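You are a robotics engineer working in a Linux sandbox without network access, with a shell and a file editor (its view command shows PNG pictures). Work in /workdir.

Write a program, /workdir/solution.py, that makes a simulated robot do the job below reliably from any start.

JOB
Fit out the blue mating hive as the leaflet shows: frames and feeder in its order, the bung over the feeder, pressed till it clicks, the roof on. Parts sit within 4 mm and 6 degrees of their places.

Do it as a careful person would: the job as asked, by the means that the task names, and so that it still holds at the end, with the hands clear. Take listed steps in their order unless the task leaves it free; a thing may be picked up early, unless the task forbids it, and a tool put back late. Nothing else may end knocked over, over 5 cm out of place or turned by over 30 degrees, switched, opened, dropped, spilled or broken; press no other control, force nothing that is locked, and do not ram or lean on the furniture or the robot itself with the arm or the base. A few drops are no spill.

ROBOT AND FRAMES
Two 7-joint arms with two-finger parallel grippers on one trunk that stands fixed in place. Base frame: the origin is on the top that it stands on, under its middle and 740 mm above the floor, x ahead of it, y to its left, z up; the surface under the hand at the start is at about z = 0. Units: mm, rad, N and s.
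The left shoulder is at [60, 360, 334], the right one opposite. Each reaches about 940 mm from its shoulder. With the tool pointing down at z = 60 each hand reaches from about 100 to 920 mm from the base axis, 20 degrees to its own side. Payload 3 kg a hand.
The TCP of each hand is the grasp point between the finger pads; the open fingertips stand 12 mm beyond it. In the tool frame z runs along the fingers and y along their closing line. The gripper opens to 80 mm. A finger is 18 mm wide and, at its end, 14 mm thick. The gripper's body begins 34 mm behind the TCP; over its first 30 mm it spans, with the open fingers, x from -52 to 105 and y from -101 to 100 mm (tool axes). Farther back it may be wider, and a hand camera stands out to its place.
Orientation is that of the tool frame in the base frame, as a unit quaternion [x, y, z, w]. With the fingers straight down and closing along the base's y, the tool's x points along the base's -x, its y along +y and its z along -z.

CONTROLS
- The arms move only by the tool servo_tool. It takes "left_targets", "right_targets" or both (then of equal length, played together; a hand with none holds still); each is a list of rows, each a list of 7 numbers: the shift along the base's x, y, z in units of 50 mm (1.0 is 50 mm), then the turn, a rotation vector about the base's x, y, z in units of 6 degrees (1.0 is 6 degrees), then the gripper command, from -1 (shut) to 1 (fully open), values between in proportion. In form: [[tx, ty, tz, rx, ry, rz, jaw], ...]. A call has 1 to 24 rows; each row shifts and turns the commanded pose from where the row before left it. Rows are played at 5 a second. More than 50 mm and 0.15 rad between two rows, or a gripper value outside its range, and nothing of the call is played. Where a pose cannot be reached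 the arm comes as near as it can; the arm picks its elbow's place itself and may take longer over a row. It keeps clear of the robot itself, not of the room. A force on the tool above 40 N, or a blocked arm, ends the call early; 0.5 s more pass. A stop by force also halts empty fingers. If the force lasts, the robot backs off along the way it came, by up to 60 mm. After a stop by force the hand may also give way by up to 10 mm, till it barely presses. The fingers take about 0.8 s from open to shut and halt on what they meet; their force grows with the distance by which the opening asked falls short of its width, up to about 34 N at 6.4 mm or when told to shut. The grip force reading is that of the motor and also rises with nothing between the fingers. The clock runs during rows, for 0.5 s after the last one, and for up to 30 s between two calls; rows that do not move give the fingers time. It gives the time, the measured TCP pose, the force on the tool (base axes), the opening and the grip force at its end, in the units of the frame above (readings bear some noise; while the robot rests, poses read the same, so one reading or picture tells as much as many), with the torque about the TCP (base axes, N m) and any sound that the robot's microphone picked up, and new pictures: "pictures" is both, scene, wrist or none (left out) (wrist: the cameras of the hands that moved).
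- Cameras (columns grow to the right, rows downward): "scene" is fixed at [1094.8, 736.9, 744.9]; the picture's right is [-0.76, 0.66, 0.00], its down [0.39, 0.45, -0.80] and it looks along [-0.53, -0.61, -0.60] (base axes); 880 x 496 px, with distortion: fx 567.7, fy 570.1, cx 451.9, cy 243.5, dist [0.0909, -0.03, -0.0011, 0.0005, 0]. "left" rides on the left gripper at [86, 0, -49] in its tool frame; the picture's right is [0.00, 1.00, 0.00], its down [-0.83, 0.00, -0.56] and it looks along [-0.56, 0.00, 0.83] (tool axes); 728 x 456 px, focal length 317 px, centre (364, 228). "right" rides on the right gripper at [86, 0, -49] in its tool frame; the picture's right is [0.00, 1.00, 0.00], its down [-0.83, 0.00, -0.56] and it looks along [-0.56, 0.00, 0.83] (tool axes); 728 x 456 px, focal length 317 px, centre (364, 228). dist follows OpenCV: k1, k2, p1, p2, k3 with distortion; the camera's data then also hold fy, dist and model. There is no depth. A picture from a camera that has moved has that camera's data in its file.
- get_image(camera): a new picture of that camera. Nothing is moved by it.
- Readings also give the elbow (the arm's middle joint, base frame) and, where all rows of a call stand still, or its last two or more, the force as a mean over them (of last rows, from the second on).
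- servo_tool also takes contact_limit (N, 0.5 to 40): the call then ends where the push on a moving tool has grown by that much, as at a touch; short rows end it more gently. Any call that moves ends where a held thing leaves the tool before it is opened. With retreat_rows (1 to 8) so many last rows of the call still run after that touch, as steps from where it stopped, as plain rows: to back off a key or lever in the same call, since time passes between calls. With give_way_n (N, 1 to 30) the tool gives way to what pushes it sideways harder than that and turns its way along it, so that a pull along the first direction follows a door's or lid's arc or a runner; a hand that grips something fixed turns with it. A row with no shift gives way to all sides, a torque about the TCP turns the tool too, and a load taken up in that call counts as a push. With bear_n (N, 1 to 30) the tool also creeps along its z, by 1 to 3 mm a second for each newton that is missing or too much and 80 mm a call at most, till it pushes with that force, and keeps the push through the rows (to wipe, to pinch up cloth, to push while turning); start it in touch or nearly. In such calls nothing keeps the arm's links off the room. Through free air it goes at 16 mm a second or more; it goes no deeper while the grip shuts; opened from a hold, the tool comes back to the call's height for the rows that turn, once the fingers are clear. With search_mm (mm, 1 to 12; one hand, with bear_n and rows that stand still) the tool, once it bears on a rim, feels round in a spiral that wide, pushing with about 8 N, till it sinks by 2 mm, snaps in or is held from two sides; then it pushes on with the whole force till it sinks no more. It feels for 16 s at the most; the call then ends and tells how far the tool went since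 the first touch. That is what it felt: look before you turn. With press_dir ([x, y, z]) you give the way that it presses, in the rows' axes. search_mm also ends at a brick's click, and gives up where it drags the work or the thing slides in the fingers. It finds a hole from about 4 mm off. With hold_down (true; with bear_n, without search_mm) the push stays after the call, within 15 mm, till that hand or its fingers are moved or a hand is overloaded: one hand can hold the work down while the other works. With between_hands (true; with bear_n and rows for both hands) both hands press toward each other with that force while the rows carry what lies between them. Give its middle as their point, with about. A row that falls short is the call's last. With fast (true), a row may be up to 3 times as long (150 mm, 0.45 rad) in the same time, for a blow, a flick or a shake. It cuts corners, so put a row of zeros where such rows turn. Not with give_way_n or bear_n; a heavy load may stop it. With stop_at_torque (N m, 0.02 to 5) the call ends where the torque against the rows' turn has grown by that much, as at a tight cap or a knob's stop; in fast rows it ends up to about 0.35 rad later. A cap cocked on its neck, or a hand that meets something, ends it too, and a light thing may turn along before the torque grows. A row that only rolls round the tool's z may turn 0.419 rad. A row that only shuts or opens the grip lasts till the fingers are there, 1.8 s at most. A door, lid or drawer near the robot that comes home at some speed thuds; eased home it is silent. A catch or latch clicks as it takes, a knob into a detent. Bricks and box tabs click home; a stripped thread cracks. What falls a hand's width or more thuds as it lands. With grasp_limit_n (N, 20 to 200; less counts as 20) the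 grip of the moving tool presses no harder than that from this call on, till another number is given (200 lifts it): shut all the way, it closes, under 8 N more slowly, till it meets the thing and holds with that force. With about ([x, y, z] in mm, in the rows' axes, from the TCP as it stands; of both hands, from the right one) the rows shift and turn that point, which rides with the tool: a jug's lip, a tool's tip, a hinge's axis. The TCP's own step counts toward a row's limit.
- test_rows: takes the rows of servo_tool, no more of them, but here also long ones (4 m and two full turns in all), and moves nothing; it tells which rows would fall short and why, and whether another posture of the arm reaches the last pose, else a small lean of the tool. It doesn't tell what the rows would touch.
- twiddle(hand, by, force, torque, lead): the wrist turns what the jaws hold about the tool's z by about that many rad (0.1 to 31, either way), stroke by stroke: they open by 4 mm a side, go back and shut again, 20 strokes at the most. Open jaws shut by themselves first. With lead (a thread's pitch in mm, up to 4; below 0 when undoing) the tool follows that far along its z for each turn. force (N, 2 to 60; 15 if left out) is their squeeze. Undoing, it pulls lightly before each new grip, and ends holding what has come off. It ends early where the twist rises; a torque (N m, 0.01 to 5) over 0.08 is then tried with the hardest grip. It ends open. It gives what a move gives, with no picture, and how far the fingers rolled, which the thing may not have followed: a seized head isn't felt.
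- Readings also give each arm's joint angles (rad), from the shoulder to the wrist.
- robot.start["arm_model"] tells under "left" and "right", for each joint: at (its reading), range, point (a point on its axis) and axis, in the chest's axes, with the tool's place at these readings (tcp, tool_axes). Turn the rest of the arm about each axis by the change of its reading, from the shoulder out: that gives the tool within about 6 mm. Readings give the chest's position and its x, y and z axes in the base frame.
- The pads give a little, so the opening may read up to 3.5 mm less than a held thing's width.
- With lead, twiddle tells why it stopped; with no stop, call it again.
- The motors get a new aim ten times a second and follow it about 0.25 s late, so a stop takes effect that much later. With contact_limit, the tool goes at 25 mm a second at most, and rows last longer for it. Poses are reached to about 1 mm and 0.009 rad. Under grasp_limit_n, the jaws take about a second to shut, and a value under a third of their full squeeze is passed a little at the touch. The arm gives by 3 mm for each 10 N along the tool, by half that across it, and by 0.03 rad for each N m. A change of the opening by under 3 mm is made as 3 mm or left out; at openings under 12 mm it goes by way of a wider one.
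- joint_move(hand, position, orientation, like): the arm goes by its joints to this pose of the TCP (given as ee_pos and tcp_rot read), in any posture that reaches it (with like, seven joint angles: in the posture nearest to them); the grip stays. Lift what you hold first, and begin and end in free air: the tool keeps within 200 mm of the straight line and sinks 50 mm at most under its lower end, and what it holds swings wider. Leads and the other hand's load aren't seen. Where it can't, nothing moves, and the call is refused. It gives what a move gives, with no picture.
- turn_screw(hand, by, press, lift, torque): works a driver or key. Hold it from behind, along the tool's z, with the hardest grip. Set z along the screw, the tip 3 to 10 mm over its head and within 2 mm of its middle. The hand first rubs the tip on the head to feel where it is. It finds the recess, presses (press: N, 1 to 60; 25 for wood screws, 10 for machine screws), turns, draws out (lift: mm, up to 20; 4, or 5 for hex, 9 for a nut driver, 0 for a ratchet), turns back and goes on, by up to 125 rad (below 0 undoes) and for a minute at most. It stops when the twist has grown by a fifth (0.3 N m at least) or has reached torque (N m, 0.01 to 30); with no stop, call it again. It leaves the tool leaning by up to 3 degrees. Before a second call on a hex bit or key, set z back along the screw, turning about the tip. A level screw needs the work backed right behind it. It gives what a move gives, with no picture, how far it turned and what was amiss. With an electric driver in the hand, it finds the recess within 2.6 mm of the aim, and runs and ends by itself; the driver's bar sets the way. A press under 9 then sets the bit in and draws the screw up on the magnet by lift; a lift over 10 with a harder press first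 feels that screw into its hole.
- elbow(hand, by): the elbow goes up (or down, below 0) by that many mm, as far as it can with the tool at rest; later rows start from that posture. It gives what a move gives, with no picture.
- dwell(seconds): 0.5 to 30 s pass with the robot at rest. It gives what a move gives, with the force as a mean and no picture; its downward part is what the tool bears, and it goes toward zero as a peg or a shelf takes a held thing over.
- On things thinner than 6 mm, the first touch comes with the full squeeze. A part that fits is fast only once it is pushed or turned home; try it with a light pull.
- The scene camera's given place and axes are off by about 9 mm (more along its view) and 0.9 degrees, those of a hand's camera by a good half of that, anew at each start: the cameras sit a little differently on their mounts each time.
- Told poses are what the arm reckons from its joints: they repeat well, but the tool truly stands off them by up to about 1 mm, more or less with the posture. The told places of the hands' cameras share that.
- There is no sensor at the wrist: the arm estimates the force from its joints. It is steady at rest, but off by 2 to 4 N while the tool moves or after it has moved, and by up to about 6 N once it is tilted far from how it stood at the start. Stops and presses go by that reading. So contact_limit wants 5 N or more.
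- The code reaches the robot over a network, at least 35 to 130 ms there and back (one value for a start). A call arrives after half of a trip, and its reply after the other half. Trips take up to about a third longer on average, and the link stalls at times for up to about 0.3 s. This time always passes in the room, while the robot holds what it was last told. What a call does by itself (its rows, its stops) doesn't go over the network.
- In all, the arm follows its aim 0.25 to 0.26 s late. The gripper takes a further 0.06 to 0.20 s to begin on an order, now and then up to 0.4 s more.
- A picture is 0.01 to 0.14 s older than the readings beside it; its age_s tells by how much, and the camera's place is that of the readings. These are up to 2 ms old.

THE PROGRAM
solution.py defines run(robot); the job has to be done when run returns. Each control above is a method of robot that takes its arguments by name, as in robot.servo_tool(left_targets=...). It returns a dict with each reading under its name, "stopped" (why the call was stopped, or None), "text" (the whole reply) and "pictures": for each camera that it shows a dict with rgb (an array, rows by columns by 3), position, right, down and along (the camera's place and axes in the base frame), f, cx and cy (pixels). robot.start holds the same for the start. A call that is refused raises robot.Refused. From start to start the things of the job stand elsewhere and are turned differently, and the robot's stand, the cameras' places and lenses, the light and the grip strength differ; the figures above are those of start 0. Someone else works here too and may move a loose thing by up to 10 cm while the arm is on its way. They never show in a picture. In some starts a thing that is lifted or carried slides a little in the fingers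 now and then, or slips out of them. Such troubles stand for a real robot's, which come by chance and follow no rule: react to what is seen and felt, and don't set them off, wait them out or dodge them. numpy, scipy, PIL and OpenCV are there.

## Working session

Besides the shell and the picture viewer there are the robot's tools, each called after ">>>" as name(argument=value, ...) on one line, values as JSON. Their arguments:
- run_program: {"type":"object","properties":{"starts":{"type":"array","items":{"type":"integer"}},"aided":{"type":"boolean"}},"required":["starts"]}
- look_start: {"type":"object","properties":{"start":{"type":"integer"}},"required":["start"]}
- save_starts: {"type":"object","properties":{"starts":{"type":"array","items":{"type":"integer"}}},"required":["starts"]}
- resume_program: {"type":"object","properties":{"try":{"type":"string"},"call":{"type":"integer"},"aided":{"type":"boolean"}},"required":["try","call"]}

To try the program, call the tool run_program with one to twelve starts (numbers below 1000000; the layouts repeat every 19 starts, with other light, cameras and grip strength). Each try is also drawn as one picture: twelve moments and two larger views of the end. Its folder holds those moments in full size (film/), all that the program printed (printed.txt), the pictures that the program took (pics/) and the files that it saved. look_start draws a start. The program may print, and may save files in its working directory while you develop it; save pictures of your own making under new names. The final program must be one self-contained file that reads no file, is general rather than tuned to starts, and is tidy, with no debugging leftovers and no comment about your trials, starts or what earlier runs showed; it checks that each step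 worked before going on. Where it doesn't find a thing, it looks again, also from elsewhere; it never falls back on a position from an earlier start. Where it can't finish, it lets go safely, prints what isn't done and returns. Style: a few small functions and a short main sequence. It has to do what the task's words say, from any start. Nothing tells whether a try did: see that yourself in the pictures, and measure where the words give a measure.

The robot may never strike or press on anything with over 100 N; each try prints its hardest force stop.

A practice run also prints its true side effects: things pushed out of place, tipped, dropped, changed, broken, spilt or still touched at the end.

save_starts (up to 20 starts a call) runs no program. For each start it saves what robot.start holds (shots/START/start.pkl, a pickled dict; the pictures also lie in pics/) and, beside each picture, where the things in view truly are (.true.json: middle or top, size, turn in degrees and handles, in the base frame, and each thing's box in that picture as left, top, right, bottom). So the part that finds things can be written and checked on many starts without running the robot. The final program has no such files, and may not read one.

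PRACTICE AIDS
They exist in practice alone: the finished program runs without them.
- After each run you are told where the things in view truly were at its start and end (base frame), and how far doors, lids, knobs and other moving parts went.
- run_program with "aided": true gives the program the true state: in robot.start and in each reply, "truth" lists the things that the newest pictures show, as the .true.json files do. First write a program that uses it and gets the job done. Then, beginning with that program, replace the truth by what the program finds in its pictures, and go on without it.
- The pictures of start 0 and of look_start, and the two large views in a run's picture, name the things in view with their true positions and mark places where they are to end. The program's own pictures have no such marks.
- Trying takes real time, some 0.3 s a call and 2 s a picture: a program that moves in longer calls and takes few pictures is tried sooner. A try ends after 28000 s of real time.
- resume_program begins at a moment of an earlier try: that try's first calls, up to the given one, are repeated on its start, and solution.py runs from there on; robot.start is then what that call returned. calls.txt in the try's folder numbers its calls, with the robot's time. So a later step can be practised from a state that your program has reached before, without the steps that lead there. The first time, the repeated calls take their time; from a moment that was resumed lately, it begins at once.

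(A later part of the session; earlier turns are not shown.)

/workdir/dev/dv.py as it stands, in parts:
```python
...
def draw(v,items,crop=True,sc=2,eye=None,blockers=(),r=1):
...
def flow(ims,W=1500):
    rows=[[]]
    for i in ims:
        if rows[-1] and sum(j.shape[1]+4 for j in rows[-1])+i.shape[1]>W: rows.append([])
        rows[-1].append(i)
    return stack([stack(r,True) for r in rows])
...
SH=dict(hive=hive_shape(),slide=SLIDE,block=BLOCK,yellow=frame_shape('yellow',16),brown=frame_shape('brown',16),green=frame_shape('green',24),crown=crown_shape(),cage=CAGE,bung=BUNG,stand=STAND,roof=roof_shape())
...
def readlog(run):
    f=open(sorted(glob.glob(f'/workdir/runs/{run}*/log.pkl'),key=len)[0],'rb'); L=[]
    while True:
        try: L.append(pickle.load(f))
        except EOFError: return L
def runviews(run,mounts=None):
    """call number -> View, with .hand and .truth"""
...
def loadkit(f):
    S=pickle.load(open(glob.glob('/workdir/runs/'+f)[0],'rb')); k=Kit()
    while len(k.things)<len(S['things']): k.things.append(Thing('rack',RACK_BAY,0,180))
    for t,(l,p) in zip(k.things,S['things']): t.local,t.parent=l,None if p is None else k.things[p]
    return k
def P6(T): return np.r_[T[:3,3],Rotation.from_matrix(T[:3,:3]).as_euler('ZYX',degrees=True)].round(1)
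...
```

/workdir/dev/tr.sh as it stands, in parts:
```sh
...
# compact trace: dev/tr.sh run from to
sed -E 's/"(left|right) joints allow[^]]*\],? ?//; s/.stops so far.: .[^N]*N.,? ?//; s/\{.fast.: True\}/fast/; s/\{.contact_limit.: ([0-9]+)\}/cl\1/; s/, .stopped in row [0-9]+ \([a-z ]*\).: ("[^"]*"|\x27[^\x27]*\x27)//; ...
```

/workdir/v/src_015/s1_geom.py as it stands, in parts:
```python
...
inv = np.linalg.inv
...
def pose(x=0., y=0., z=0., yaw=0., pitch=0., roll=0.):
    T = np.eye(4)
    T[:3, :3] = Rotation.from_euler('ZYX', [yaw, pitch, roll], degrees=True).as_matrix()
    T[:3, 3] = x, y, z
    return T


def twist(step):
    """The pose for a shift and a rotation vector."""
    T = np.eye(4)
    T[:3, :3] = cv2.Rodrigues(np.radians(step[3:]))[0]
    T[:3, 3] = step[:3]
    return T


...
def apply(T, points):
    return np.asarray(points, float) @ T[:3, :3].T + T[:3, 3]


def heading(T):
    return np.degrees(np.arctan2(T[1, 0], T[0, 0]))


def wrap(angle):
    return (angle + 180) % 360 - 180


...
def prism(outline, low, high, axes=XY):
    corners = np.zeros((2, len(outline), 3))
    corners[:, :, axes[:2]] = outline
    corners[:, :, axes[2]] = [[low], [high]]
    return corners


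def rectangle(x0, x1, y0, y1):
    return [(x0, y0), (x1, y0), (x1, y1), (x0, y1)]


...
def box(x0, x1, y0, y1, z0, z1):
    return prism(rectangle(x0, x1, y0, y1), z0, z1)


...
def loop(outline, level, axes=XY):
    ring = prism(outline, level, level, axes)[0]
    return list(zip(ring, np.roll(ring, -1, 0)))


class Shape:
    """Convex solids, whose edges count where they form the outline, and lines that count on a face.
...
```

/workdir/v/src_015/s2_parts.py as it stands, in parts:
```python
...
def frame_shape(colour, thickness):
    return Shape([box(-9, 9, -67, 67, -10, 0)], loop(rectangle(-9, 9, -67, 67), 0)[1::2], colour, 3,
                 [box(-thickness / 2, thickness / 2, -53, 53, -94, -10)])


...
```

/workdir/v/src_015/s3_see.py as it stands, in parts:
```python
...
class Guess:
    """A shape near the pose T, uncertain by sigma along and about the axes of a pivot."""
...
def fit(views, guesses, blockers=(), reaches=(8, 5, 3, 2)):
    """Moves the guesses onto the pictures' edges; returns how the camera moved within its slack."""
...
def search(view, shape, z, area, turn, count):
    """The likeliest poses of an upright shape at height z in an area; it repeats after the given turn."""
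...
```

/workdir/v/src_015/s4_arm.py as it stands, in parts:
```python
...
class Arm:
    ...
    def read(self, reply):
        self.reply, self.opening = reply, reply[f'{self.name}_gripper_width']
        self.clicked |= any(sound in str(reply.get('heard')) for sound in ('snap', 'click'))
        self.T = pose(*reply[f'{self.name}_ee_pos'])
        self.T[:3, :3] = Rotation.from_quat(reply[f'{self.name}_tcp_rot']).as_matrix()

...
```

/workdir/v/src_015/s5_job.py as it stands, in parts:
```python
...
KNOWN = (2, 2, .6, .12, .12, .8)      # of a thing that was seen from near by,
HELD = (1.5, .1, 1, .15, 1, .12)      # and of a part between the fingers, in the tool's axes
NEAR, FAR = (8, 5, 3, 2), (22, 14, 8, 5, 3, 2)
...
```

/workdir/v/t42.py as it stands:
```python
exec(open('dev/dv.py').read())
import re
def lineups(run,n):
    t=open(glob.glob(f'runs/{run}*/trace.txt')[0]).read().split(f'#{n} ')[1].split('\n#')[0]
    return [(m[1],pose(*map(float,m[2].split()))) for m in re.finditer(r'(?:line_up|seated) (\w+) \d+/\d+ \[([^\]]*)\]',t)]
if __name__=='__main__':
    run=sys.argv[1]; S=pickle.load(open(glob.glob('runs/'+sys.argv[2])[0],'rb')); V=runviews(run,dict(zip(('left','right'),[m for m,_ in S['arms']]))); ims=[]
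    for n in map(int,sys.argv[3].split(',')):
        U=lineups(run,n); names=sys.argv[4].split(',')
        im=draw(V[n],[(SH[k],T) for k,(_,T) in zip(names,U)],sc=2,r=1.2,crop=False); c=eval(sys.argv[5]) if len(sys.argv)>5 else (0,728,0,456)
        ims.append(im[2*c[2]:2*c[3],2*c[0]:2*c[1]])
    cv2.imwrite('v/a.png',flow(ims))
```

View /workdir/v/a.png

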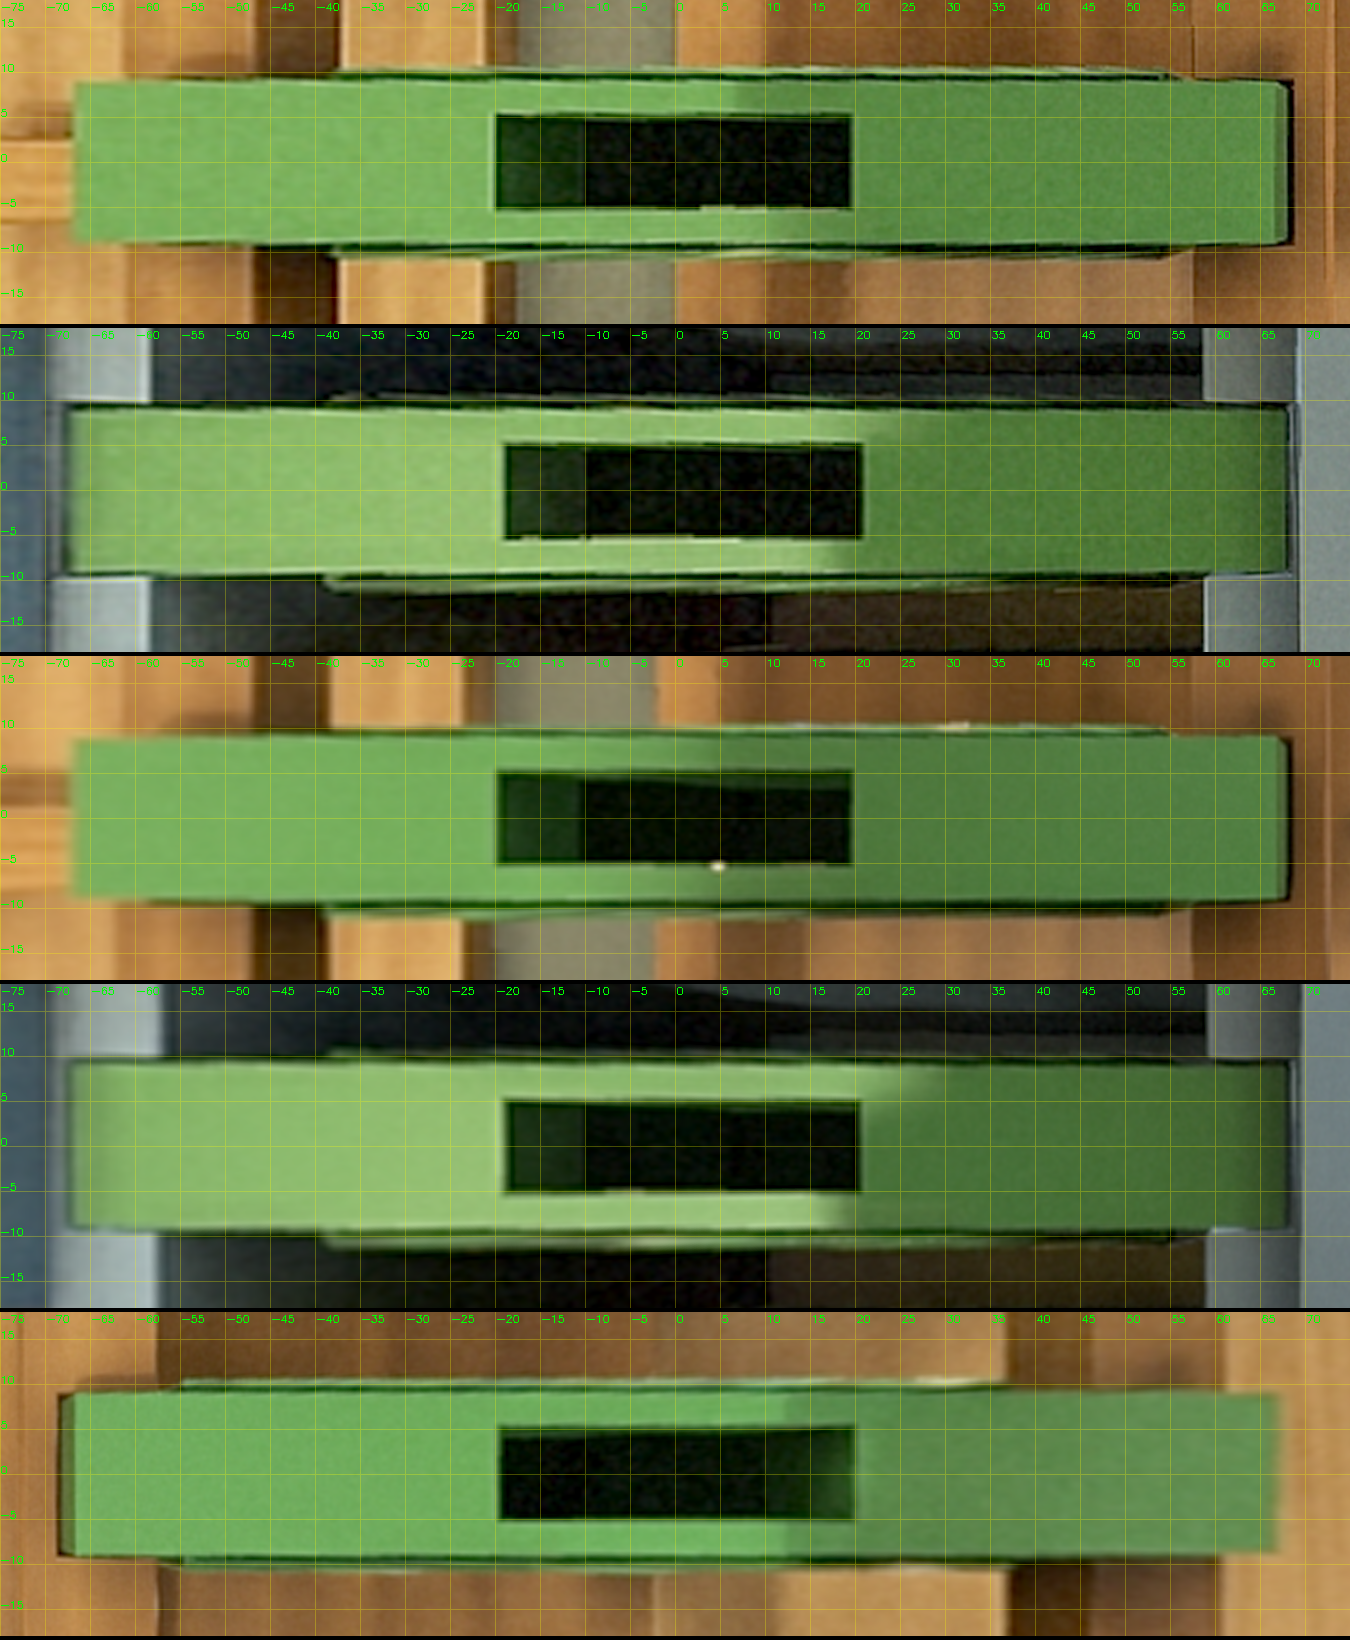

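```bash
cd /workdir && export OMP_NUM_THREADS=1 && cat > v/t52.py <<'E'
exec(open('v/t42.py').read().split("if __name__")[0])
bar=rectangle(-9,9,-67,67); trough=rectangle(-12,12,-53,53)
def mk(col,slot,ends,body):
    lines=loop(bar,0)[1::2]+(loop(rectangle(-5,5,-20,20),0) if slot else [])+(loop(bar,-10)[::2] if ends else [])
    return Shape([prism(bar,-10,0)],lines,col,3,[prism(trough,-94,-12)] if body else [box(-8,8,-53,53,-94,-10)],loop(trough,-12) if body else [])
M={'old':frame_shape('green',24),'slot':mk('green',1,0,1),'slot+ends':mk('green',1,1,1)}
E={k:[] for k in M}
for s in range(50,62):
    run=f'015_start{s}'; t=open(f'runs/{run}/trace.txt').read()
    if '=== 7' not in t: continue
    t=t.split('=== 7')[1].split('=== 8')[0]; V=runviews(run); L=readlog(run); kit=loadkit(run+'/state_8_*')
    for m in list(re.finditer(r'#(\d+) (\S*)line_up PIC',t))[:3]:
        n=int(m[1]); U=lineups(run,n); v=V[n]
        tf=[t for t in v.truth if 'feeder' in t['name']][0]; th=[t for t in v.truth if 'body' in t['name']][0]
        H=pose(*th['centre'][:2],0,th['yaw'])@pose(y=9); H=H if abs(wrap(heading(H)-heading(U[1][1])))<90 else H@pose(yaw=180)
        true=apply(inv(H),np.add(tf['centre'],(0,0,47)))
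        mv=re.search(r'moved \[([^\]]*)\]',t[m.end():]); prior=U[0][1]@inv(twist(np.array(list(map(float,mv[1].split())))))
        out=f'{s} {n} true {true.round(1)}'
        for k,sh in M.items():
            held=Guess(sh,prior,np.array(HELD),v.tool); host=Guess(SH['hive'],U[1][1],np.array(KNOWN))
            fit([v],[held,host],[(f.shape,f.T) for f in kit.frames[:5]],(12,*NEAR))
            R=inv(host.T)@held.T; e=apply(R,[0,0,-47])+(0,0,47)-true; E[k].append(e)
            out+=f' | {held.support:.2f} {e.round(1)} {P6(R)[3:]}'
        print(out)
for k in M: print(k,np.mean(E[k],0),np.std(E[k],0))
E
python3 v/t52.py | sed 's/  */ /g; s/\[ /[/g'
```

```text
50 205 true [89.9 -0.4 274. ] | 0.85 [0.7 0.2 0.7] [0. -0.3 -0.4] | 0.75 [0.8 0.3 0.6] [0.1 -0.3 -0.3] | 0.71 [0.8 0.3 0.6] [0.1 -0.3 -0.3]
50 207 true [88.8 0.6 174. ] | 0.84 [1.1 -0.3 0.6] [0.1 0.1 0. ] | 0.69 [1.1 -0.3 0.4] [0.2 0.1 0. ] | 0.71 [1. -0.3 0.4] [0.2 0.1 0. ]
51 173 true [90. 0. 270.] | 0.60 [-0.7 0.2 4.3] [-0.2 -0.5 -0.4] | 0.43 [-0.7 -0.2 4.4] [-0.2 -0.5 -0.8] | 0.47 [-0.7 1.6 4.1] [-0.2 -0.5 -0.6]
51 175 true [91. -1. 169.] | 0.67 [-0.4 0. 5.4] [0.2 0.1 0.4] | 0.52 [-0.3 0.5 5.1] [0.2 0.1 0.4] | 0.50 [-0.4 2.2 5.2] [0.3 0.1 0.4]
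51 181 true [91. 1. 169.] | 0.58 [-0.6 -0. 5.4] [-0.2 -0. 0.7] | 0.53 [-0.2 -0.8 4.7] [-0.1 -0.1 0.1] | 0.49 [-0.2 1.4 4.3] [-0.1 -0. 0.3]
52 169 true [90.3 -1.1 275. ] | 0.89 [-0.7 0.7 0.4] [0.5 -0.2 -0.3] | 0.74 [-0.7 0.8 0.1] [0.5 -0.2 -0.2] | 0.75 [-0.7 0.8 0.1] [0.5 -0.2 -0.1]
52 171 true [90.3 -1.1 173. ] | 0.87 [0. 0.8 1.2] [-0. 0.2 0.6] | 0.78 [-0.1 0.7 0.7] [0. 0.2 0.5] | 0.79 [-0.1 0.7 0.7] [0. 0.2 0.5]
53 195 true [90.1 -1.6 274. ] | 0.82 [-0.5 1.9 0.9] [-0.1 0.1 0.3] | 0.73 [-0.8 1.4 0.1] [-0.2 0.1 0.1] | 0.74 [-0.8 1.4 0.1] [-0.2 0.1 0. ]
53 197 true [91.1 -1.6 173. ] | 0.82 [-0.4 2.2 1.2] [0.4 -0.2 0.1] | 0.82 [-0.6 1.8 0.4] [0.4 -0.2 -0.3] | 0.83 [-0.6 1.8 0.4] [0.4 -0.2 -0.3]
53 201 true [90. -1. 173.] | 0.69 [-0.1 0.7 1.4] [-0.2 -0. 0.2] | 0.75 [-0.3 0.2 0.6] [-0.2 -0. -0.3] | 0.73 [-0.3 0.2 0.6] [-0.2 -0. -0.3]
54 179 true [89.8 -1.2 274. ] | 0.71 [-0.5 1. 0.5] [0.1 0. -0. ] | 0.77 [-0.3 0.9 0.2] [0.2 -0. -0. ] | 0.77 [-0.3 0.9 0.2] [0.2 -0. -0. ]
54 181 true [90.8 -1.3 172. ] | 0.69 [0.2 1.7 3. ] [0.1 0.2 0.2] | 0.57 [0.6 0.8 1.7] [0.1 0.2 -0.6] | 0.61 [0.6 0.8 1.6] [0.1 0.2 -0.6]
54 185 true [91.7 -2.4 171. ] | 0.67 [-1. 1.5 3.3] [-0.2 -0.1 -0.1] | 0.50 [-1. 3. 2.6] [-0.2 -0.1 0.4] | 0.50 [-1. 2.9 2.8] [-0.1 -0.1 0.1]
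55 173 true [89.8 -1.2 274. ] | 0.76 [-0.4 0.4 0.9] [-0.2 -0.3 -0.3] | 0.53 [-0.5 0.6 0.6] [-0.3 -0.3 0. ] | 0.54 [-0.5 0.7 0.6] [-0.3 -0.3 -0. ]
55 175 true [90.8 -0.3 173. ] | 0.78 [-0.2 0.6 1.5] [-0.2 -0.1 0.6] | 0.66 [-0.1 0.7 0.7] [-0.3 -0.1 0.6] | 0.68 [-0.1 0.7 0.7] [-0.3 -0.1 0.6]
55 179 true [89.8 -1.2 173. ] | 0.77 [0.2 0.5 1.9] [-0.2 -0. -0.2] | 0.62 [0.3 0.6 0.9] [-0.2 -0. -0.2] | 0.65 [0.3 0.6 1. ] [-0.2 -0. -0.2]
56 184 true [91.2 -0.6 267. ] | 0.31 [-0.6 -0.7 8.4] [-0.1 0. 0.3] | 0.17 [0. -0. 7.9] [-0.1 -0. 0.2] | 0.34 [-0.6 -0.9 7.7] [-0.1 0. 0.3]
56 186 true [89.2 0.4 169. ] | 0.74 [0.6 -0.2 5.2] [-0. 0.1 0.2] | 0.56 [0.6 -0.2 5. ] [-0. 0. 0.1] | 0.58 [0.6 -0.2 5. ] [-0. 0. 0.2]
56 190 true [89.1 -1.6 170. ] | 0.75 [0.7 1.6 4.7] [-0.2 0.5 -0.3] | 0.55 [0.7 1.5 4.6] [-0.2 0.4 -0.4] | 0.56 [0.7 1.6 4.6] [-0.2 0.4 -0.4]
58 186 true [89.3 -1.1 274. ] | 0.69 [0.5 1.9 2.6] [-0.2 -0. 0.1] | 0.57 [0.8 0.5 1. ] [-0.3 -0.1 -0.5] | 0.68 [0.9 0.6 0.9] [-0.2 -0.1 -0.5]
58 188 true [88.3 -2.1 172. ] | 0.76 [1.1 2. 2.3] [-0.1 -0. 0.7] | 0.62 [1.2 1.2 1.1] [-0.1 -0. -0.2] | 0.67 [1.2 0.6 1.3] [-0.1 -0. -0.3]
58 192 true [89.3 -1.1 171. ] | 0.76 [0.7 2. 2.8] [0.5 0.1 0.3] | 0.65 [0.7 1.6 2.2] [0.5 0.1 0. ] | 0.62 [0.7 1.6 2.3] [0.5 0.1 0. ]
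59 185 true [90.2 0.4 274. ] | 0.90 [-0.6 -0.5 0.5] [-0.2 0.2 -0.1] | 0.65 [-0.7 -0.6 0.1] [-0.1 0.2 -0.3] | 0.64 [-0.7 -0.6 0.1] [-0.1 0.2 -0.3]
59 187 true [90.2 0.4 173. ] | 0.90 [-0.3 0.2 1.5] [-0.1 0. 0.1] | 0.74 [-0.2 0.3 1.3] [-0.1 0. 0.2] | 0.74 [-0.2 0.3 1.3] [-0.1 0. 0.2]
60 169 true [90.2 -0.6 274. ] | 0.92 [-0.5 0.8 0.3] [0.1 -0.2 0.1] | 0.74 [-0.5 0.8 0.2] [0.1 -0.2 0.1] | 0.72 [-0.5 0.8 0.2] [0.1 -0.2 0.1]
60 171 true [91.2 -0.6 174. ] | 0.93 [-0.3 0.4 0.3] [0.1 0.2 0.2] | 0.84 [-0.4 0.3 0.2] [0.1 0.2 0.1] | 0.85 [-0.4 0.3 0.2] [0.1 0.2 0.1]
61 174 true [89.9 -1.4 274. ] | 0.67 [0.1 0.9 0.7] [0.2 -0.2 0.3] | 0.54 [-0.1 1.1 0.2] [0.1 -0.2 0.6] | 0.52 [-0.1 1.1 0.2] [0.1 -0.2 0.6]
61 176 true [89.9 -0.4 173. ] | 0.71 [-0.4 1.3 1.5] [0.2 0.1 0.4] | 0.73 [-0.3 0.7 0.5] [0.1 0.1 0. ] | 0.75 [-0.3 0.7 0.5] [0.1 0.1 0. ]
old [-0.08 0.77 2.27] [0.57 0.82 1.99]
slot [-0.04 0.64 1.71] [0.6 0.78 2.02]
slot+ends [-0.05 0.79 1.7 ] [0.62 0.82 1.98]
```

```bash
cd /workdir && export OMP_NUM_THREADS=1 && cat > v/t53.py <<'E'
exec(open('v/t52.py').read().split("E={k")[0])
ims=[]
for run,n in (('015_start59',185),('015_start55',173),('015_start51',173),('015_start60',171)):
    V=runviews(run); U=lineups(run,n); v=V[n]; sh=M['slot+ends']
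    held=Guess(sh,U[0][1],np.array(HELD),v.tool); host=Guess(SH['hive'],U[1][1],np.array(KNOWN))
    c=fit([v],[held,host],[],(12,*NEAR)); print(held.support,P6(inv(v.tool)@held.T))
    im=draw(v,[(sh,held.T)],sc=3,r=1.3,crop=False,eye=v.eye@c)
    ims.append(im[3*120:3*456,3*300:3*425])
cv2.imwrite('v/a.png',flow(ims,1600))
E
python3 v/t53.py
```

```text
0.646551724137931 [ -0.3   0.    2.3 -90.    0.  179.8]
0.543859649122807 [  -1.1    0.     3.4   90.    -0.  -179.8]
0.5196850393700787 [  1.6  -0.    4.4  90.    0.  179.4]
0.8467153284671532 [  -0.3    0.     2.5   89.8    0.  -179.5]
```

View /workdir/v/a.png

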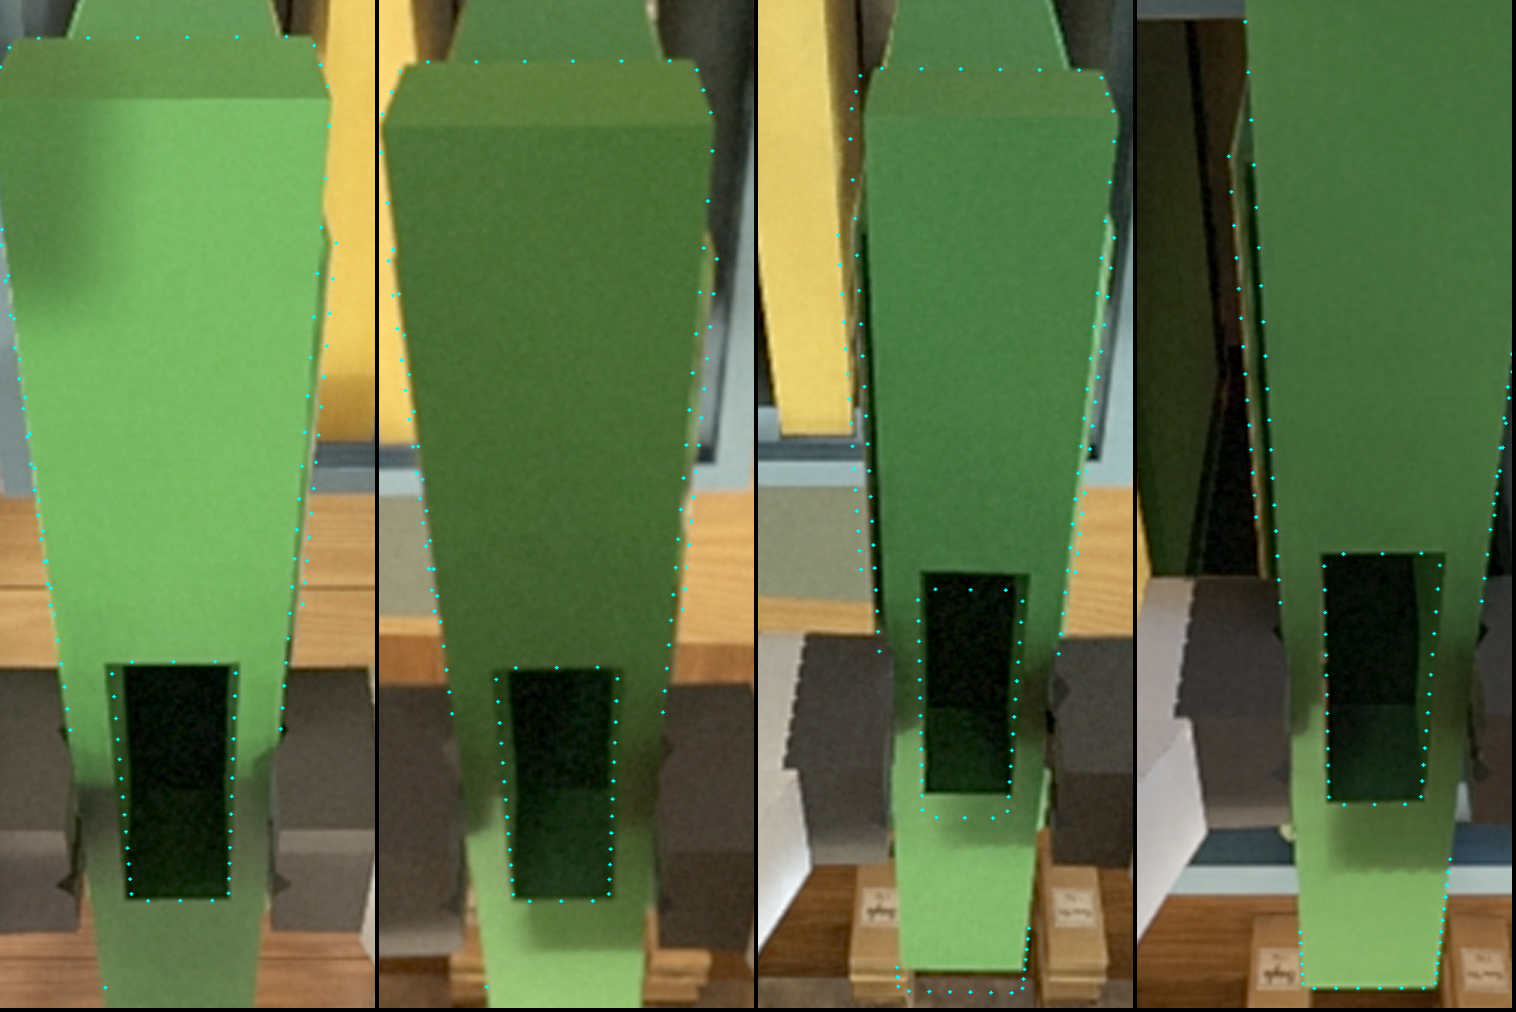

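```bash
cd /workdir && export OMP_NUM_THREADS=1 && cat > v/t54.py <<'E'
exec(open('v/t42.py').read().split("if __name__")[0])
bar=rectangle(-9,9,-67,67)
def mk(sw=5.3,sl=20,tw=11.6,td=12,ends=1,bw=9,bd=10):
    bar=rectangle(-bw,bw,-67,67); trough=rectangle(-tw,tw,-53,53)
    lines=loop(bar,0)[1::2]+loop(rectangle(-sw,sw,-sl,sl),0)+(loop(bar,-bd)[::2] if ends else [])
    return Shape([prism(bar,-bd,0)],lines,'green',3,[prism(trough,-94,-td)],loop(trough,-td))
C=[]
for s in range(50,62):
    run=f'015_start{s}'; t=open(f'runs/{run}/trace.txt').read()
    if '=== 7' not in t: continue
    t=t.split('=== 7')[1].split('=== 8')[0]; V=runviews(run)
    for m in list(re.finditer(r'#(\d+) (\S*)line_up PIC',t))[:2]:
        n=int(m[1]); U=lineups(run,n); v=V[n]
        tf=[t for t in v.truth if 'feeder' in t['name']][0]
        T=U[0][1].copy(); T[2,3]=tf['centre'][2]+47.3; C.append((s,n,v,T))
def ev(**k):
    sh=mk(**k); S=[]
    for s,n,v,T in C:
        g=Guess(sh,T,np.array(HELD),v.tool); fit([v],[g],[],(12,*NEAR)); S.append((g.support,g.T[2,3]-T[2,3]))
    S=np.array(S); print(k,S.mean(0),S[:,0].min().round(2),S[:,1].std().round(2)); return S
if __name__=='__main__':
    ev()
    for k,vs in dict(sw=(5,5.5,5.7),sl=(19.7,20.3),tw=(11,11.3,12),td=(11,13,14),ends=(0,),bw=(8.8,9.2),bd=(9.5,10.5)).items():
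        for x in vs: ev(**{k:x})
E
python3 v/t54.py
```

```text
{} [0.83 0.39] 0.6 0.27
{'sw': 5} [0.73 0.38] 0.41 0.28
{'sw': 5.5} [0.81 0.28] 0.61 0.25
{'sw': 5.7} [0.73 0.28] 0.6 0.26
{'sl': 19.7} [0.83 0.37] 0.68 0.27
{'sl': 20.3} [0.82 0.46] 0.64 0.25
{'tw': 11} [0.81 0.31] 0.67 0.22
{'tw': 11.3} [0.77 0.4 ] 0.59 0.24
{'tw': 12} [0.82 0.22] 0.65 0.21
{'td': 11} [0.84 0.3 ] 0.72 0.25
{'td': 13} [0.8  0.41] 0.61 0.26
{'td': 14} [0.77 0.44] 0.58 0.27
{'ends': 0} [0.83 0.39] 0.6 0.25
{'bw': 8.8} [0.79 0.65] 0.61 0.36
{'bw': 9.2} [0.77 0.13] 0.58 0.31
{'bd': 9.5} [0.83 0.42] 0.73 0.27
{'bd': 10.5} [0.83 0.36] 0.61 0.28
```

```bash
cd /workdir && export OMP_NUM_THREADS=1 && cat > v/t55.py <<'E'
exec(open('v/t54.py').read().split("if __name__")[0])
for tw,td in ((11.6,11),(11.6,10),(12,11),(12,12),(11.8,11.3),(12,11.5),(11.3,10.5),(11.3,10),(11,10)):
    ev(tw=tw,td=td,sl=19.8,sw=5.35,ends=0)
ev(tw=11.8,td=11.3,sl=19.8,sw=5.35,ends=1,bd=9.7)
E
python3 v/t55.py
```

```text
Traceback (most recent call last):
  File "/workdir/v/t55.py", line 1, in <module>
    exec(open('v/t54.py').read().split("if __name__")[0])
    ~~~~^^^^^^^^^^^^^^^^^^^^^^^^^^^^^^^^^^^^^^^^^^^^^^^^^
  File "<string>", line 1
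    exec(open('v/t42.py').read().split("
                                       ^
SyntaxError: unterminated string literal (detected at line 1)
```

```bash
cd /workdir && export OMP_NUM_THREADS=1 && sed -i '1s/.*/exec(open("v\/t54.py").read().rsplit("if __name__",1)[0])/' v/t55.py && python3 v/t55.py
```

```text
{'tw': 11.6, 'td': 11, 'sl': 19.8, 'sw': 5.35, 'ends': 0} [0.83 0.28] 0.68 0.27
{'tw': 11.6, 'td': 10, 'sl': 19.8, 'sw': 5.35, 'ends': 0} [0.81 0.21] 0.66 0.24
{'tw': 12, 'td': 11, 'sl': 19.8, 'sw': 5.35, 'ends': 0} [0.73 0.19] 0.57 0.24
{'tw': 12, 'td': 12, 'sl': 19.8, 'sw': 5.35, 'ends': 0} [0.82 0.18] 0.69 0.23
{'tw': 11.8, 'td': 11.3, 'sl': 19.8, 'sw': 5.35, 'ends': 0} [0.84 0.22] 0.69 0.25
{'tw': 12, 'td': 11.5, 'sl': 19.8, 'sw': 5.35, 'ends': 0} [0.78 0.18] 0.57 0.23
{'tw': 11.3, 'td': 10.5, 'sl': 19.8, 'sw': 5.35, 'ends': 0} [0.82 0.36] 0.63 0.27
{'tw': 11.3, 'td': 10, 'sl': 19.8, 'sw': 5.35, 'ends': 0} [0.83 0.34] 0.71 0.27
{'tw': 11, 'td': 10, 'sl': 19.8, 'sw': 5.35, 'ends': 0} [0.79 0.36] 0.62 0.28
{'tw': 11.8, 'td': 11.3, 'sl': 19.8, 'sw': 5.35, 'ends': 1, 'bd': 9.7} [0.83 0.24] 0.7 0.25
```

```bash
cd /workdir && for s in 50 51 52 53 54 55 56 58 59 60 61; do awk '/^=== 2/{p=1} /^=== 8/{p=0} p' runs/015_start$s/trace.txt | grep -B1 -A1 'let_go>release>fingers' | grep -v '^--' | sed -E 's/"(left|right) joints allow[^]]*\],? ?//; s/\{.stopped.: .(.{12}).*/\1/; s/ +/ /g; s/\[ /[/g; s/\{.contact_limit.: ([0-9]+)\}//; s/^(#[0-9]+) t[0-9]+ [^ ]* [lr][0-9]+ +\[[-0-9.]+ [-0-9.]+ ([-0-9.]+) [^]]*\]/\2/' | paste - - - | cut -c1-170 | sed "s/^/$s /"; done | awk 'NR<=48'
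```

```text
50 151.3 F [-5.8 -1.7 5.4] w 17.1 	151.2 F [-1.3 -1.2 2.9] w 23.1 	221.5 F [-0.9 0.0 -0.5] w 23.1 
50 150.5 F [-1.4 -1.2 1.5] w 17.4 	150.5 F [-1.3 -1.2 1.7] w 23.4 	220.4 F [-1.7 -1.2 0.5] w 23.4 
50 148.7 F [-0.9 -0.9 1.3] w 17.4 	148.6 F [-1.1 -1.1 1.4] w 22.5 	218.9 F [-1.3 -1.3 0.0] w 22.5 
50 150.8 F [-0.2 0.2 0.3] w 17.1 	150.7 F [-0.2 -0.1 0.8] w 23.1 	220.5 F [0.1 -1.3 -0.5] w 23.1 
50 150.4 F [-0.9 -1.0 4.5] w 17.1 	150.4 F [-0.5 0.5 0.0] w 23.1 	218.9 F [-1.9 -0.7 -0.2] w 23.1 
50 152.9 F [-1.1 -1.4 0.4] w 17.1 	152.9 F [-0.6 -1.4 0.3] w 23.1 	222.5 F [-1.4 -0.4 0.7] w 23.1 
51 150.7 F [-1.4 -4.2 1.6] w 17.0 	150.4 F [-0.5 -1.2 0.9] w 23.1 	220.7 F [-0.3 0.1 0.1] w 23.1 
51 155.8 F [-1.5 0.7 -1.5] w 17.3 	155.8 F [-1.6 0.6 -0.4] w 23.5 	225.7 F [-1.4 0.4 0.2] w 23.5 
51 151.5 F [-0.6 0.2 0.9] w 17.3 	151.3 F [-1.0 0.1 0.8] w 22.4 	220.9 F [-1.6 -0.3 2.1] w 22.4 
51 150.4 F [-3.1 -3.9 0.6] w 17.3 	150.4 F [-2.4 -1.7 0.2] w 23.5 	219.8 F [-1.7 -0.5 -1.8] w 23.5 
51 153.0 F [-1.2 -0.1 2.0] w 17.0 	153.0 F [-1.3 -0.4 2.4] w 23.1 	223.1 F [-1.4 1.2 -0.8] w 23.1 
51 157.7 F [-0.3 -2.9 0.6] w 17.0 stopped in r	157.4 F [-1.3 -2.5 1.1] w 23.1 	227.9 F [-3.3 -1.9 0.6] w 23.1 
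52 150.9 F [-1.0 -6.3 3.5] w 17.3 	150.7 F [0.1 0.0 1.4] w 23.3 	220.1 F [0.2 -1.5 -0.1] w 23.3 
52 151.0 F [1.7 -7.3 1.5] w 17.5 	150.9 F [1.6 -3.6 1.1] w 22.6 	220.7 F [0.9 -0.9 -0.1] w 22.6 
52 151.2 F [0.7 -3.3 0.4] w 17.5 	151.1 F [0.8 -3.6 0.7] w 22.6 	220.9 F [-2.2 -1.8 -0.7] w 22.6 
52 149.7 F [-0.4 -2.0 1.8] w 17.3 	149.7 F [-0.3 -2.4 1.8] w 23.3 	219.8 F [0.7 -1.6 -0.3] w 23.3 
52 148.5 F [0.3 -0.7 5.1] w 17.3 	148.4 F [0.8 -1.7 -0.3] w 23.5 	216.4 F [1.3 -0.7 -0.2] w 23.5 
52 152.9 F [-0.4 -2.4 -0.2] w 17.3 	152.7 F [-0.4 -2.7 -0.4] w 23.5 	222.9 F [0.8 -0.8 0.2] w 23.5 
53 156.7 F [-0.1 0.1 0.7] w 16.8 	156.6 F [0.4 0.1 0.0] w 22.8 	227.0 F [-0.8 0.5 -1.0] w 22.8 
53 150.7 F [-0.1 2.4 -1.3] w 17.5 	150.8 F [0.0 2.4 -0.6] w 22.6 	221.0 F [0.9 2.2 -1.0] w 22.6 
53 151.4 F [-4.9 -1.1 6.7] w 17.6 	151.2 F [0.9 0.4 -0.3] w 22.6 	220.6 F [1.1 1.0 -0.5] w 22.6 
53 150.3 F [0.1 -0.5 0.0] w 17.3 	150.4 F [0.6 -0.3 0.9] w 19.2 stopped in r	220.6 F [0.7 0.6 -2.4] w 23.3 
53 149.8 F [0.6 -0.1 -1.2] w 17.3 	149.9 F [0.6 -0.1 -0.8] w 23.3 	220.3 F [-1.5 2.5 -1.5] w 23.3 
53 153.3 F [0.3 0.4 1.4] w 17.3 	153.2 F [0.6 0.4 -1.1] w 23.3 	223.4 F [1.2 0.1 -1.8] w 23.3 
54 155.4 F [3.6 -0.5 7.7] w 16.9 	155.3 F [1.0 0.5 3.4] w 22.9 	223.2 F [0.2 2.3 0.9] w 22.9 
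54 149.1 F [1.2 1.1 2.0] w 17.4 	149.2 F [1.0 1.0 2.2] w 23.4 	219.1 F [-0.1 0.0 -0.1] w 23.4 
54 149.1 F [2.0 -0.6 2.7] w 17.4 	149.1 F [-0.1 0.2 1.5] w 23.4 	217.4 F [1.0 1.2 1.2] w 23.4 
54 150.2 F [-0.3 3.4 1.7] w 16.9 	150.2 F [-1.1 -0.1 0.8] w 22.9 	219.9 F [0.5 1.9 -0.6] w 22.9 
54 149.3 F [-0.8 2.6 1.4] w 17.1 	149.3 F [-1.1 1.4 0.9] w 23.1 	219.6 F [1.1 0.3 -0.2] w 23.1 
54 152.8 F [-2.0 1.3 11.1] w 17.1 	152.7 F [-0.8 0.6 0.5] w 23.1 	220.6 F [1.3 -0.1 -0.2] w 23.1 
55 151.6 F [-0.2 0.2 3.1] w 17.1 	151.5 F [-0.9 1.5 1.5] w 23.0 	220.5 F [-0.7 1.5 -1.3] w 23.0 
55 150.2 F [-0.7 0.8 0.0] w 17.4 	149.8 F [-1.0 -0.2 -0.1] w 22.4 	220.3 F [-1.4 0.5 0.0] w 22.4 
55 149.0 F [-0.3 0.7 4.1] w 17.4 	148.2 F [-0.3 1.9 0.4] w 22.4 	217.6 F [-2.5 1.1 -1.8] w 22.4 
55 150.9 F [-6.3 0.8 4.2] w 17.1 	150.8 F [-2.4 0.3 -0.1] w 23.0 	219.5 F [-1.4 1.3 -1.5] w 23.0 
55 157.7 F [-2.5 0.2 2.3] w 16.8 	157.7 F [-1.6 -0.2 1.9] w 22.7 	227.5 F [-2.4 0.9 0.4] w 22.7 
55 154.1 F [-3.2 1.1 4.5] w 17.1 	154.0 F [-2.8 1.0 2.1] w 23.2 	223.1 F [-1.2 0.6 0.2] w 23.2 
56 150.2 F [-3.0 -0.5 5.4] w 17.1 	150.1 F [-0.5 -0.2 -0.9] w 23.2 	218.0 F [-0.8 -0.7 -1.2] w 23.2 
56 149.0 F [-1.0 -0.4 -2.5] w 17.4 	149.0 F [-0.8 -0.2 -1.8] w 22.6 	219.4 F [-0.9 -0.2 -0.5] w 22.6 
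56 156.2 F [-0.3 0.4 0.6] w 17.1 	156.1 F [-0.1 -0.9 -0.6] w 23.2 	226.0 F [-0.9 -0.3 -2.2] w 23.2 
56 150.1 F [-1.3 -1.3 -0.2] w 17.4 	149.1 F [-0.8 -0.1 -0.3] w 23.2 	219.1 F [-1.8 -1.1 -0.8] w 23.2 
56 152.9 F [-2.2 -0.4 2.4] w 17.1 	152.9 F [-1.1 -0.7 -0.1] w 22.9 	222.8 F [-0.8 -0.7 -1.2] w 22.9 
56 159.5 F [0.6 0.9 -0.6] w 17.1 stopped in r	159.4 F [1.3 0.3 -1.1] w 22.9 	229.3 F [-0.6 0.4 -2.7] w 22.9 
58 150.7 F [-3.2 0.3 3.0] w 17.1 	149.9 F [-2.4 0.2 0.6] w 23.2 	220.2 F [-2.2 1.1 0.4] w 23.2 
58 149.2 F [-2.2 1.0 0.0] w 17.5 	149.3 F [-1.6 0.4 0.3] w 22.4 	219.5 F [-2.0 -0.2 -0.5] w 22.4 
58 149.9 F [-1.3 0.1 -0.5] w 17.5 	149.8 F [-1.6 1.0 -0.3] w 22.4 	220.5 F [-1.1 1.0 -0.1] w 22.4 
58 150.3 F [-1.6 -1.5 5.8] w 17.1 	150.3 F [-2.3 0.3 1.7] w 23.2 	217.7 F [-2.6 0.6 0.1] w 23.2 
58 149.9 F [-2.5 1.2 1.1] w 17.1 	149.9 F [-2.4 0.4 0.7] w 23.2 	219.9 F [-1.8 1.6 -1.5] w 23.2 
58 153.2 F [-1.8 4.6 9.8] w 17.5 	153.2 F [-1.7 -0.4 0.9] w 23.2 	220.8 F [-1.5 -0.3 -1.2] w 23.2 
```

```bash
cd /workdir && grep -B3 -A2 'let_go>release>fingers.*stopped' runs/015_start*/trace.txt | cut -c1-420; grep -h -c . runs/015_start53/trace.txt; grep -n 'hardest\|stops so far' runs/015_start53/trace.txt | head -3 | cut -c1-300; python3 - <<'E'
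exec(open('dev/dv.py').read())
L=readlog('015_start53')
for n,(nm,a,r) in enumerate(L):
    if nm=='servo_tool' and r['stopped'] and abs(r['left_gripper_width']-19.2)<.1: print(n,a,r['text'][:1200])
E
```

```text
runs/015_start53/trace.txt-    rel [ 18.0  -0.3 174.6   0.2  -0.0  -0.4]
runs/015_start53/trace.txt-#164 t306 insert>insert>enter_straight>move l2  [379.1 285.2 170.3   0.7   0.5  -0.2] F [ 1.4  1.1 -0.3] w 17.3 
runs/015_start53/trace.txt-#165 t309 insert>insert>enter_straight>feel l11 {'contact_limit': 8} [379.1 284.7 150.3   0.5   0.5   0.1] F [ 0.1 -0.5  0.0] w 17.3 
runs/015_start53/trace.txt:#166 t310 let_go>release>fingers l1  [379.0 284.8 150.4   0.3   0.3   0.1] F [ 0.6 -0.3  0.9] w 19.2 {'stopped': 'stopped in row 1 (left hand): the force on the tool passed its limit at 40 N (the readings are from after the stop); the commanded pose is now the measured one'}
runs/015_start53/trace.txt-#167 t311 let_go>move l4  [378.6 284.4 220.6   0.3   0.3   0.1] F [ 0.7  0.6 -2.4] w 23.3 
runs/015_start53/trace.txt-#168 seated PIC left
497
166 {'left_targets': [[0.0, 0.0, 0.0, 0.0, 0.0, 0.0, -0.42500000000000004]]} time_s: 309.7
left_ee_pos: [379.0, 284.8, 150.4]
left_tcp_rot: [-0.003, 1.0, 0.001, -0.003]
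left_force: [0.6, -0.3, 0.9]
left_mean force: [-0.22, -0.29, 1.34]
left_ft_torque: [0.01, -0.04, 0.13]
left_gripper_width: 19.2
left_grip_force: 0.0
left_joint angles: [0.059, -0.29, 0.206, 2.946, 0.124, 0.489, 0.154]
left_elbow: [46.2, 343.9, 659.8]
right_ee_pos: [319.5, -600.5, 430.6]
right_tcp_rot: [-0.023, 1.0, -0.001, 0.001]
right_force: [0.4, 0.7, -1.8]
right_mean force: [0.2, -0.27, -2.03]
right_ft_torque: [-0.19, 0.12, 0.11]
right_gripper_width: 50.0
right_grip_force: 0.2
right_joint angles: [-2.433, 1.318, 2.327, 2.339, -0.834, 1.876, 0.082]
right_elbow: [-122.1, -596.0, 467.8]
left joints allow a turn about the tool's z of: [4.712, -2.618]
chest position: [-0.0, 0.0, 333.9]
chest axes: [[1.0, 0.0, 0.0], [0.0, 1.0, 0.0], [0.0, 0.0, 1.0]]
stops so far: 1, the hardest at 40 N
stopped in row 1 (left hand): the force on the tool passed its limit at 40 N (the readings are from after the stop); the commanded pose is now the measured one
```

```bash
cd /workdir && grep -H -E 'press |snap' runs/01[05]_start*/trace.txt | sed -E 's/runs.//; s/.trace.txt//; s/"(left|right) joints allow[^]]*\],? ?//; s/ +/ /g; s/\[ /[/g; s/.press_dir.: \[0, 0, -1\]//' | cut -c1-230
```

```text
010_start38:#267 t448 press l8 {'bear_n': 30, } [401.8 85.9 172.3 -179.1 -12.3 0.2] F [-7.2 2.5 30.1] w 32.5 {'heard': 'snap'}
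010_start39:#235 t377 press l8 {'bear_n': 30, } [378.5 279.7 171.5 -147.6 2.6 -0.6] F [-6.4 5.2 28.3] w 32.5 {'heard': 'snap'}
010_start40:#321 t518 press r8 {'bear_n': 30, } [405.3 -3.8 171.4 61.1 1.8 0.3] F [-9.1 -4.3 28.1] w 32.5 {'heard': 'snap'}
010_start41:#281 t448 press l8 {'bear_n': 30, } [390.1 305.7 171.4 31.3 2.7 0.2] F [-12.8 -2.0 31.1] w 32.8 {'heard': 'snap'}
010_start42:#277 t439 press l8 {'bear_n': 30, } [377.6 324.8 171.8 59.0 2.5 0.1] F [-10.9 -1.0 29.2] w 32.5 {'heard': 'snap'}
010_start43:#362 t557 press l8 {'bear_n': 30, } [375.6 337.5 176.6 -28.9 3.3 -0.1] F [-3.3 1.1 29.1] w 32.5 
010_start43:#363 t558 press l17 [375.9 337.4 176.3 -28.9 3.3 -0.0] F [-0.7 2.0 3.1] w 32.7 {'stopped': 'stopped in row 5 (left hand): the force on the tool passed its limit at 42 N (the readings are from after the stop); the comma
010_start43:#364 t560 press l9 [375.9 337.0 175.8 -29.0 3.1 -0.1] F [0.0 -0.3 -1.3] w 33.1 {'stopped': 'stopped in row 9 (left hand): the force on the tool passed its limit at 42 N (the readings are from after the stop); the comma
010_start45:#239 t376 press l8 {'bear_n': 30, } [373.1 317.2 172.5 -28.0 2.3 0.1] F [-10.1 1.0 29.7] w 32.3 {'heard': 'snap'}
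010_start47:#225 t362 press l8 {'bear_n': 30, } [393.2 329.4 171.1 26.5 2.4 0.1] F [-7.1 -1.1 28.1] w 32.6 {'heard': 'snap'}
010_start48:#225 t353 press l8 {'bear_n': 30, } [387.0 326.7 170.9 29.1 2.5 -0.1] F [-9.3 4.5 28.7] w 33.0 {'heard': 'snap'}
010_start49:#349 t540 press l8 {'bear_n': 30, } [392.2 99.6 172.4 -117.8 2.7 -0.1] F [-7.3 11.8 30.7] w 32.3 {'heard': 'snap'}
015_start50:#258 t430 press l8 {'bear_n': 30, } [396.0 320.3 172.0 -60.5 0.4 0.0] F [-8.2 -2.0 28.2] w 32.4 {'heard': 'snap'}
015_start51:#235 t402 press l8 {'bear_n': 30, } [375.9 333.8 173.5 -30.3 -0.1 0.3] F [-9.7 0.5 29.7] w 32.6 {'heard': 'snap'}
015_start52:#222 t387 press l8 {'bear_n': 30, } [382.6 327.4 171.4 -148.4 0.6 -0.2] F [-6.4 0.6 29.5] w 32.6 {'heard': 'snap'}
015_start53:#253 t444 press l8 {'bear_n': 30, } [379.6 356.5 171.7 0.1 0.5 0.0] F [-6.8 3.2 29.3] w 32.5 {'heard': 'snap'}
015_start54:#240 t439 press l8 {'bear_n': 30, } [380.7 76.8 171.6 -146.5 0.4 0.1] F [-8.7 10.7 32.2] w 32.4 {'heard': 'snap'}
015_start55:#233 t418 press l8 {'bear_n': 30, } [378.7 69.7 171.2 -146.0 0.6 0.4] F [-6.0 7.8 30.5] w 32.5 {'heard': 'snap'}
015_start56:#244 t430 press l8 {'bear_n': 30, } [383.3 367.4 172.1 30.1 0.5 0.0] F [-10.0 -4.2 27.9] w 32.5 {'heard': 'snap'}
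015_start58:#253 t431 press l8 {'bear_n': 30, } [377.6 279.4 171.3 -147.2 0.3 0.1] F [-10.0 0.6 31.7] w 32.7 {'heard': 'snap'}
015_start59:#239 t408 press r8 {'bear_n': 30, } [403.1 -0.9 171.7 60.6 0.5 -0.2] F [-1.5 -6.9 29.2] w 32.5 {'heard': 'snap'}
015_start60:#222 t371 press l8 {'bear_n': 30, } [389.9 305.7 174.0 -29.5 0.3 -0.1] F [-7.0 -1.0 29.1] w 32.4 
015_start60:#223 t373 press l17 [389.8 305.6 171.4 -29.4 0.3 -0.1] F [-1.1 0.3 2.6] w 32.4 {'stopped': 'stopped in row 8 (left hand): the force on the tool passed its limit at 42 N (the readings are from after the stop); the comma
015_start61:#228 t389 press l8 {'bear_n': 30, } [375.2 326.2 171.4 58.7 0.6 0.2] F [-9.2 -1.0 28.9] w 32.7 {'heard': 'snap'}
```

```bash
cd /workdir && export OMP_NUM_THREADS=1 && (python3 v/t40.py 009; python3 v/t40.py 010; python3 v/t40.py 015) | sed 's/  */ /g; s/\[ /[/g; s/_start/ /; s/\.0//g' | cut -c1-150 | awk '/ w [0-4]\.[0-9] | w 0 | w [0-4] /{print "OUT",$0} !/ w [0-4]\.[0-9] | w 0 | w [0-4] /{n++} END{print n,"slides"}'; grep -h 'Trying again' runs/0{09,10,15}_*/printed.txt | sed 's/.*Trying/Trying/' | sort | uniq -c | sort -rn
```

```text
OUT 009 20 35 (grip 33) entrance block moved [-30. -77. 33.] tilt 0 -> 0 w 0 [605, 342, 20] rows 9 stopped in row 6 (left hand): the held t
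OUT 009 20 133 (grip 132) brown comb frame moved [-1. -4. 23.] tilt 0 -> 4 w 0 [393, 590, 70] rows 3 stopped in row 3 (left hand): the held t
OUT 010 41 154 (grip 152) yellow wax frame moved [-10. 34. 150.] tilt 0 -> 4 w 0 [400, 512, 72] rows 13 stopped in row 5 (left hand): the held t
OUT 010 41 293 (grip 291) hive roof moved [-1. 1. 166.] tilt 0 -> 0 w 0 [527, -188, 49] rows 19 stopped in row 4 (left hand): the held t
OUT 010 42 93 (grip 92) brown comb frame moved [2. -7. 21.] tilt 4 -> 2 w 0 [390, 419, 71] rows 5 stopped in row 5 (left hand): the held t
OUT 010 43 206 (grip 205) brown comb frame moved [0. 0. 24.] tilt 0 -> 1 w 0 [402, 583, 69] rows 3 stopped in row 3 (left hand): the held t
OUT 015 57 38 (grip 37) floor slide moved [10. 0. 22.] tilt 0 -> 0 w 0 [613, -38, 21] rows 3 stopped in row 3 (left hand): the held t
OUT 015 57 49 (grip 47) entrance block moved [-125. -124. 39.] tilt 0 -> 0 w 0 [620, 115, 20] rows 24 stopped in row 24 (left hand): the held 
58 slides
     19 Trying again, as the left arm was held up.
     11 Trying again, as the entrance block cannot be taken.
      9 Trying again, as something is in the way of the yellow frame.
      8 Trying again, as the yellow frame is not to be seen.
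      8 Trying again, as the bung does not find its seat.
      4 Trying again, as the crown board does not find its seat.
      4 Trying again, as the brown frame does not find its seat.
      3 Trying again, as the brown frame slipped out.
      2 Trying again, as the floor slide slipped out.
      1 Trying again, as the yellow frame slipped out.
      1 Trying again, as the roof slipped out.
      1 Trying again, as the queen cage does not find its seat.
      1 Trying again, as the fingers missed the entrance block.
      1 Trying again, as the entrance block slipped out.
      1 Trying again, as the bung did not click.
      1 Trying again, as something is in the way of the entrance block.
```

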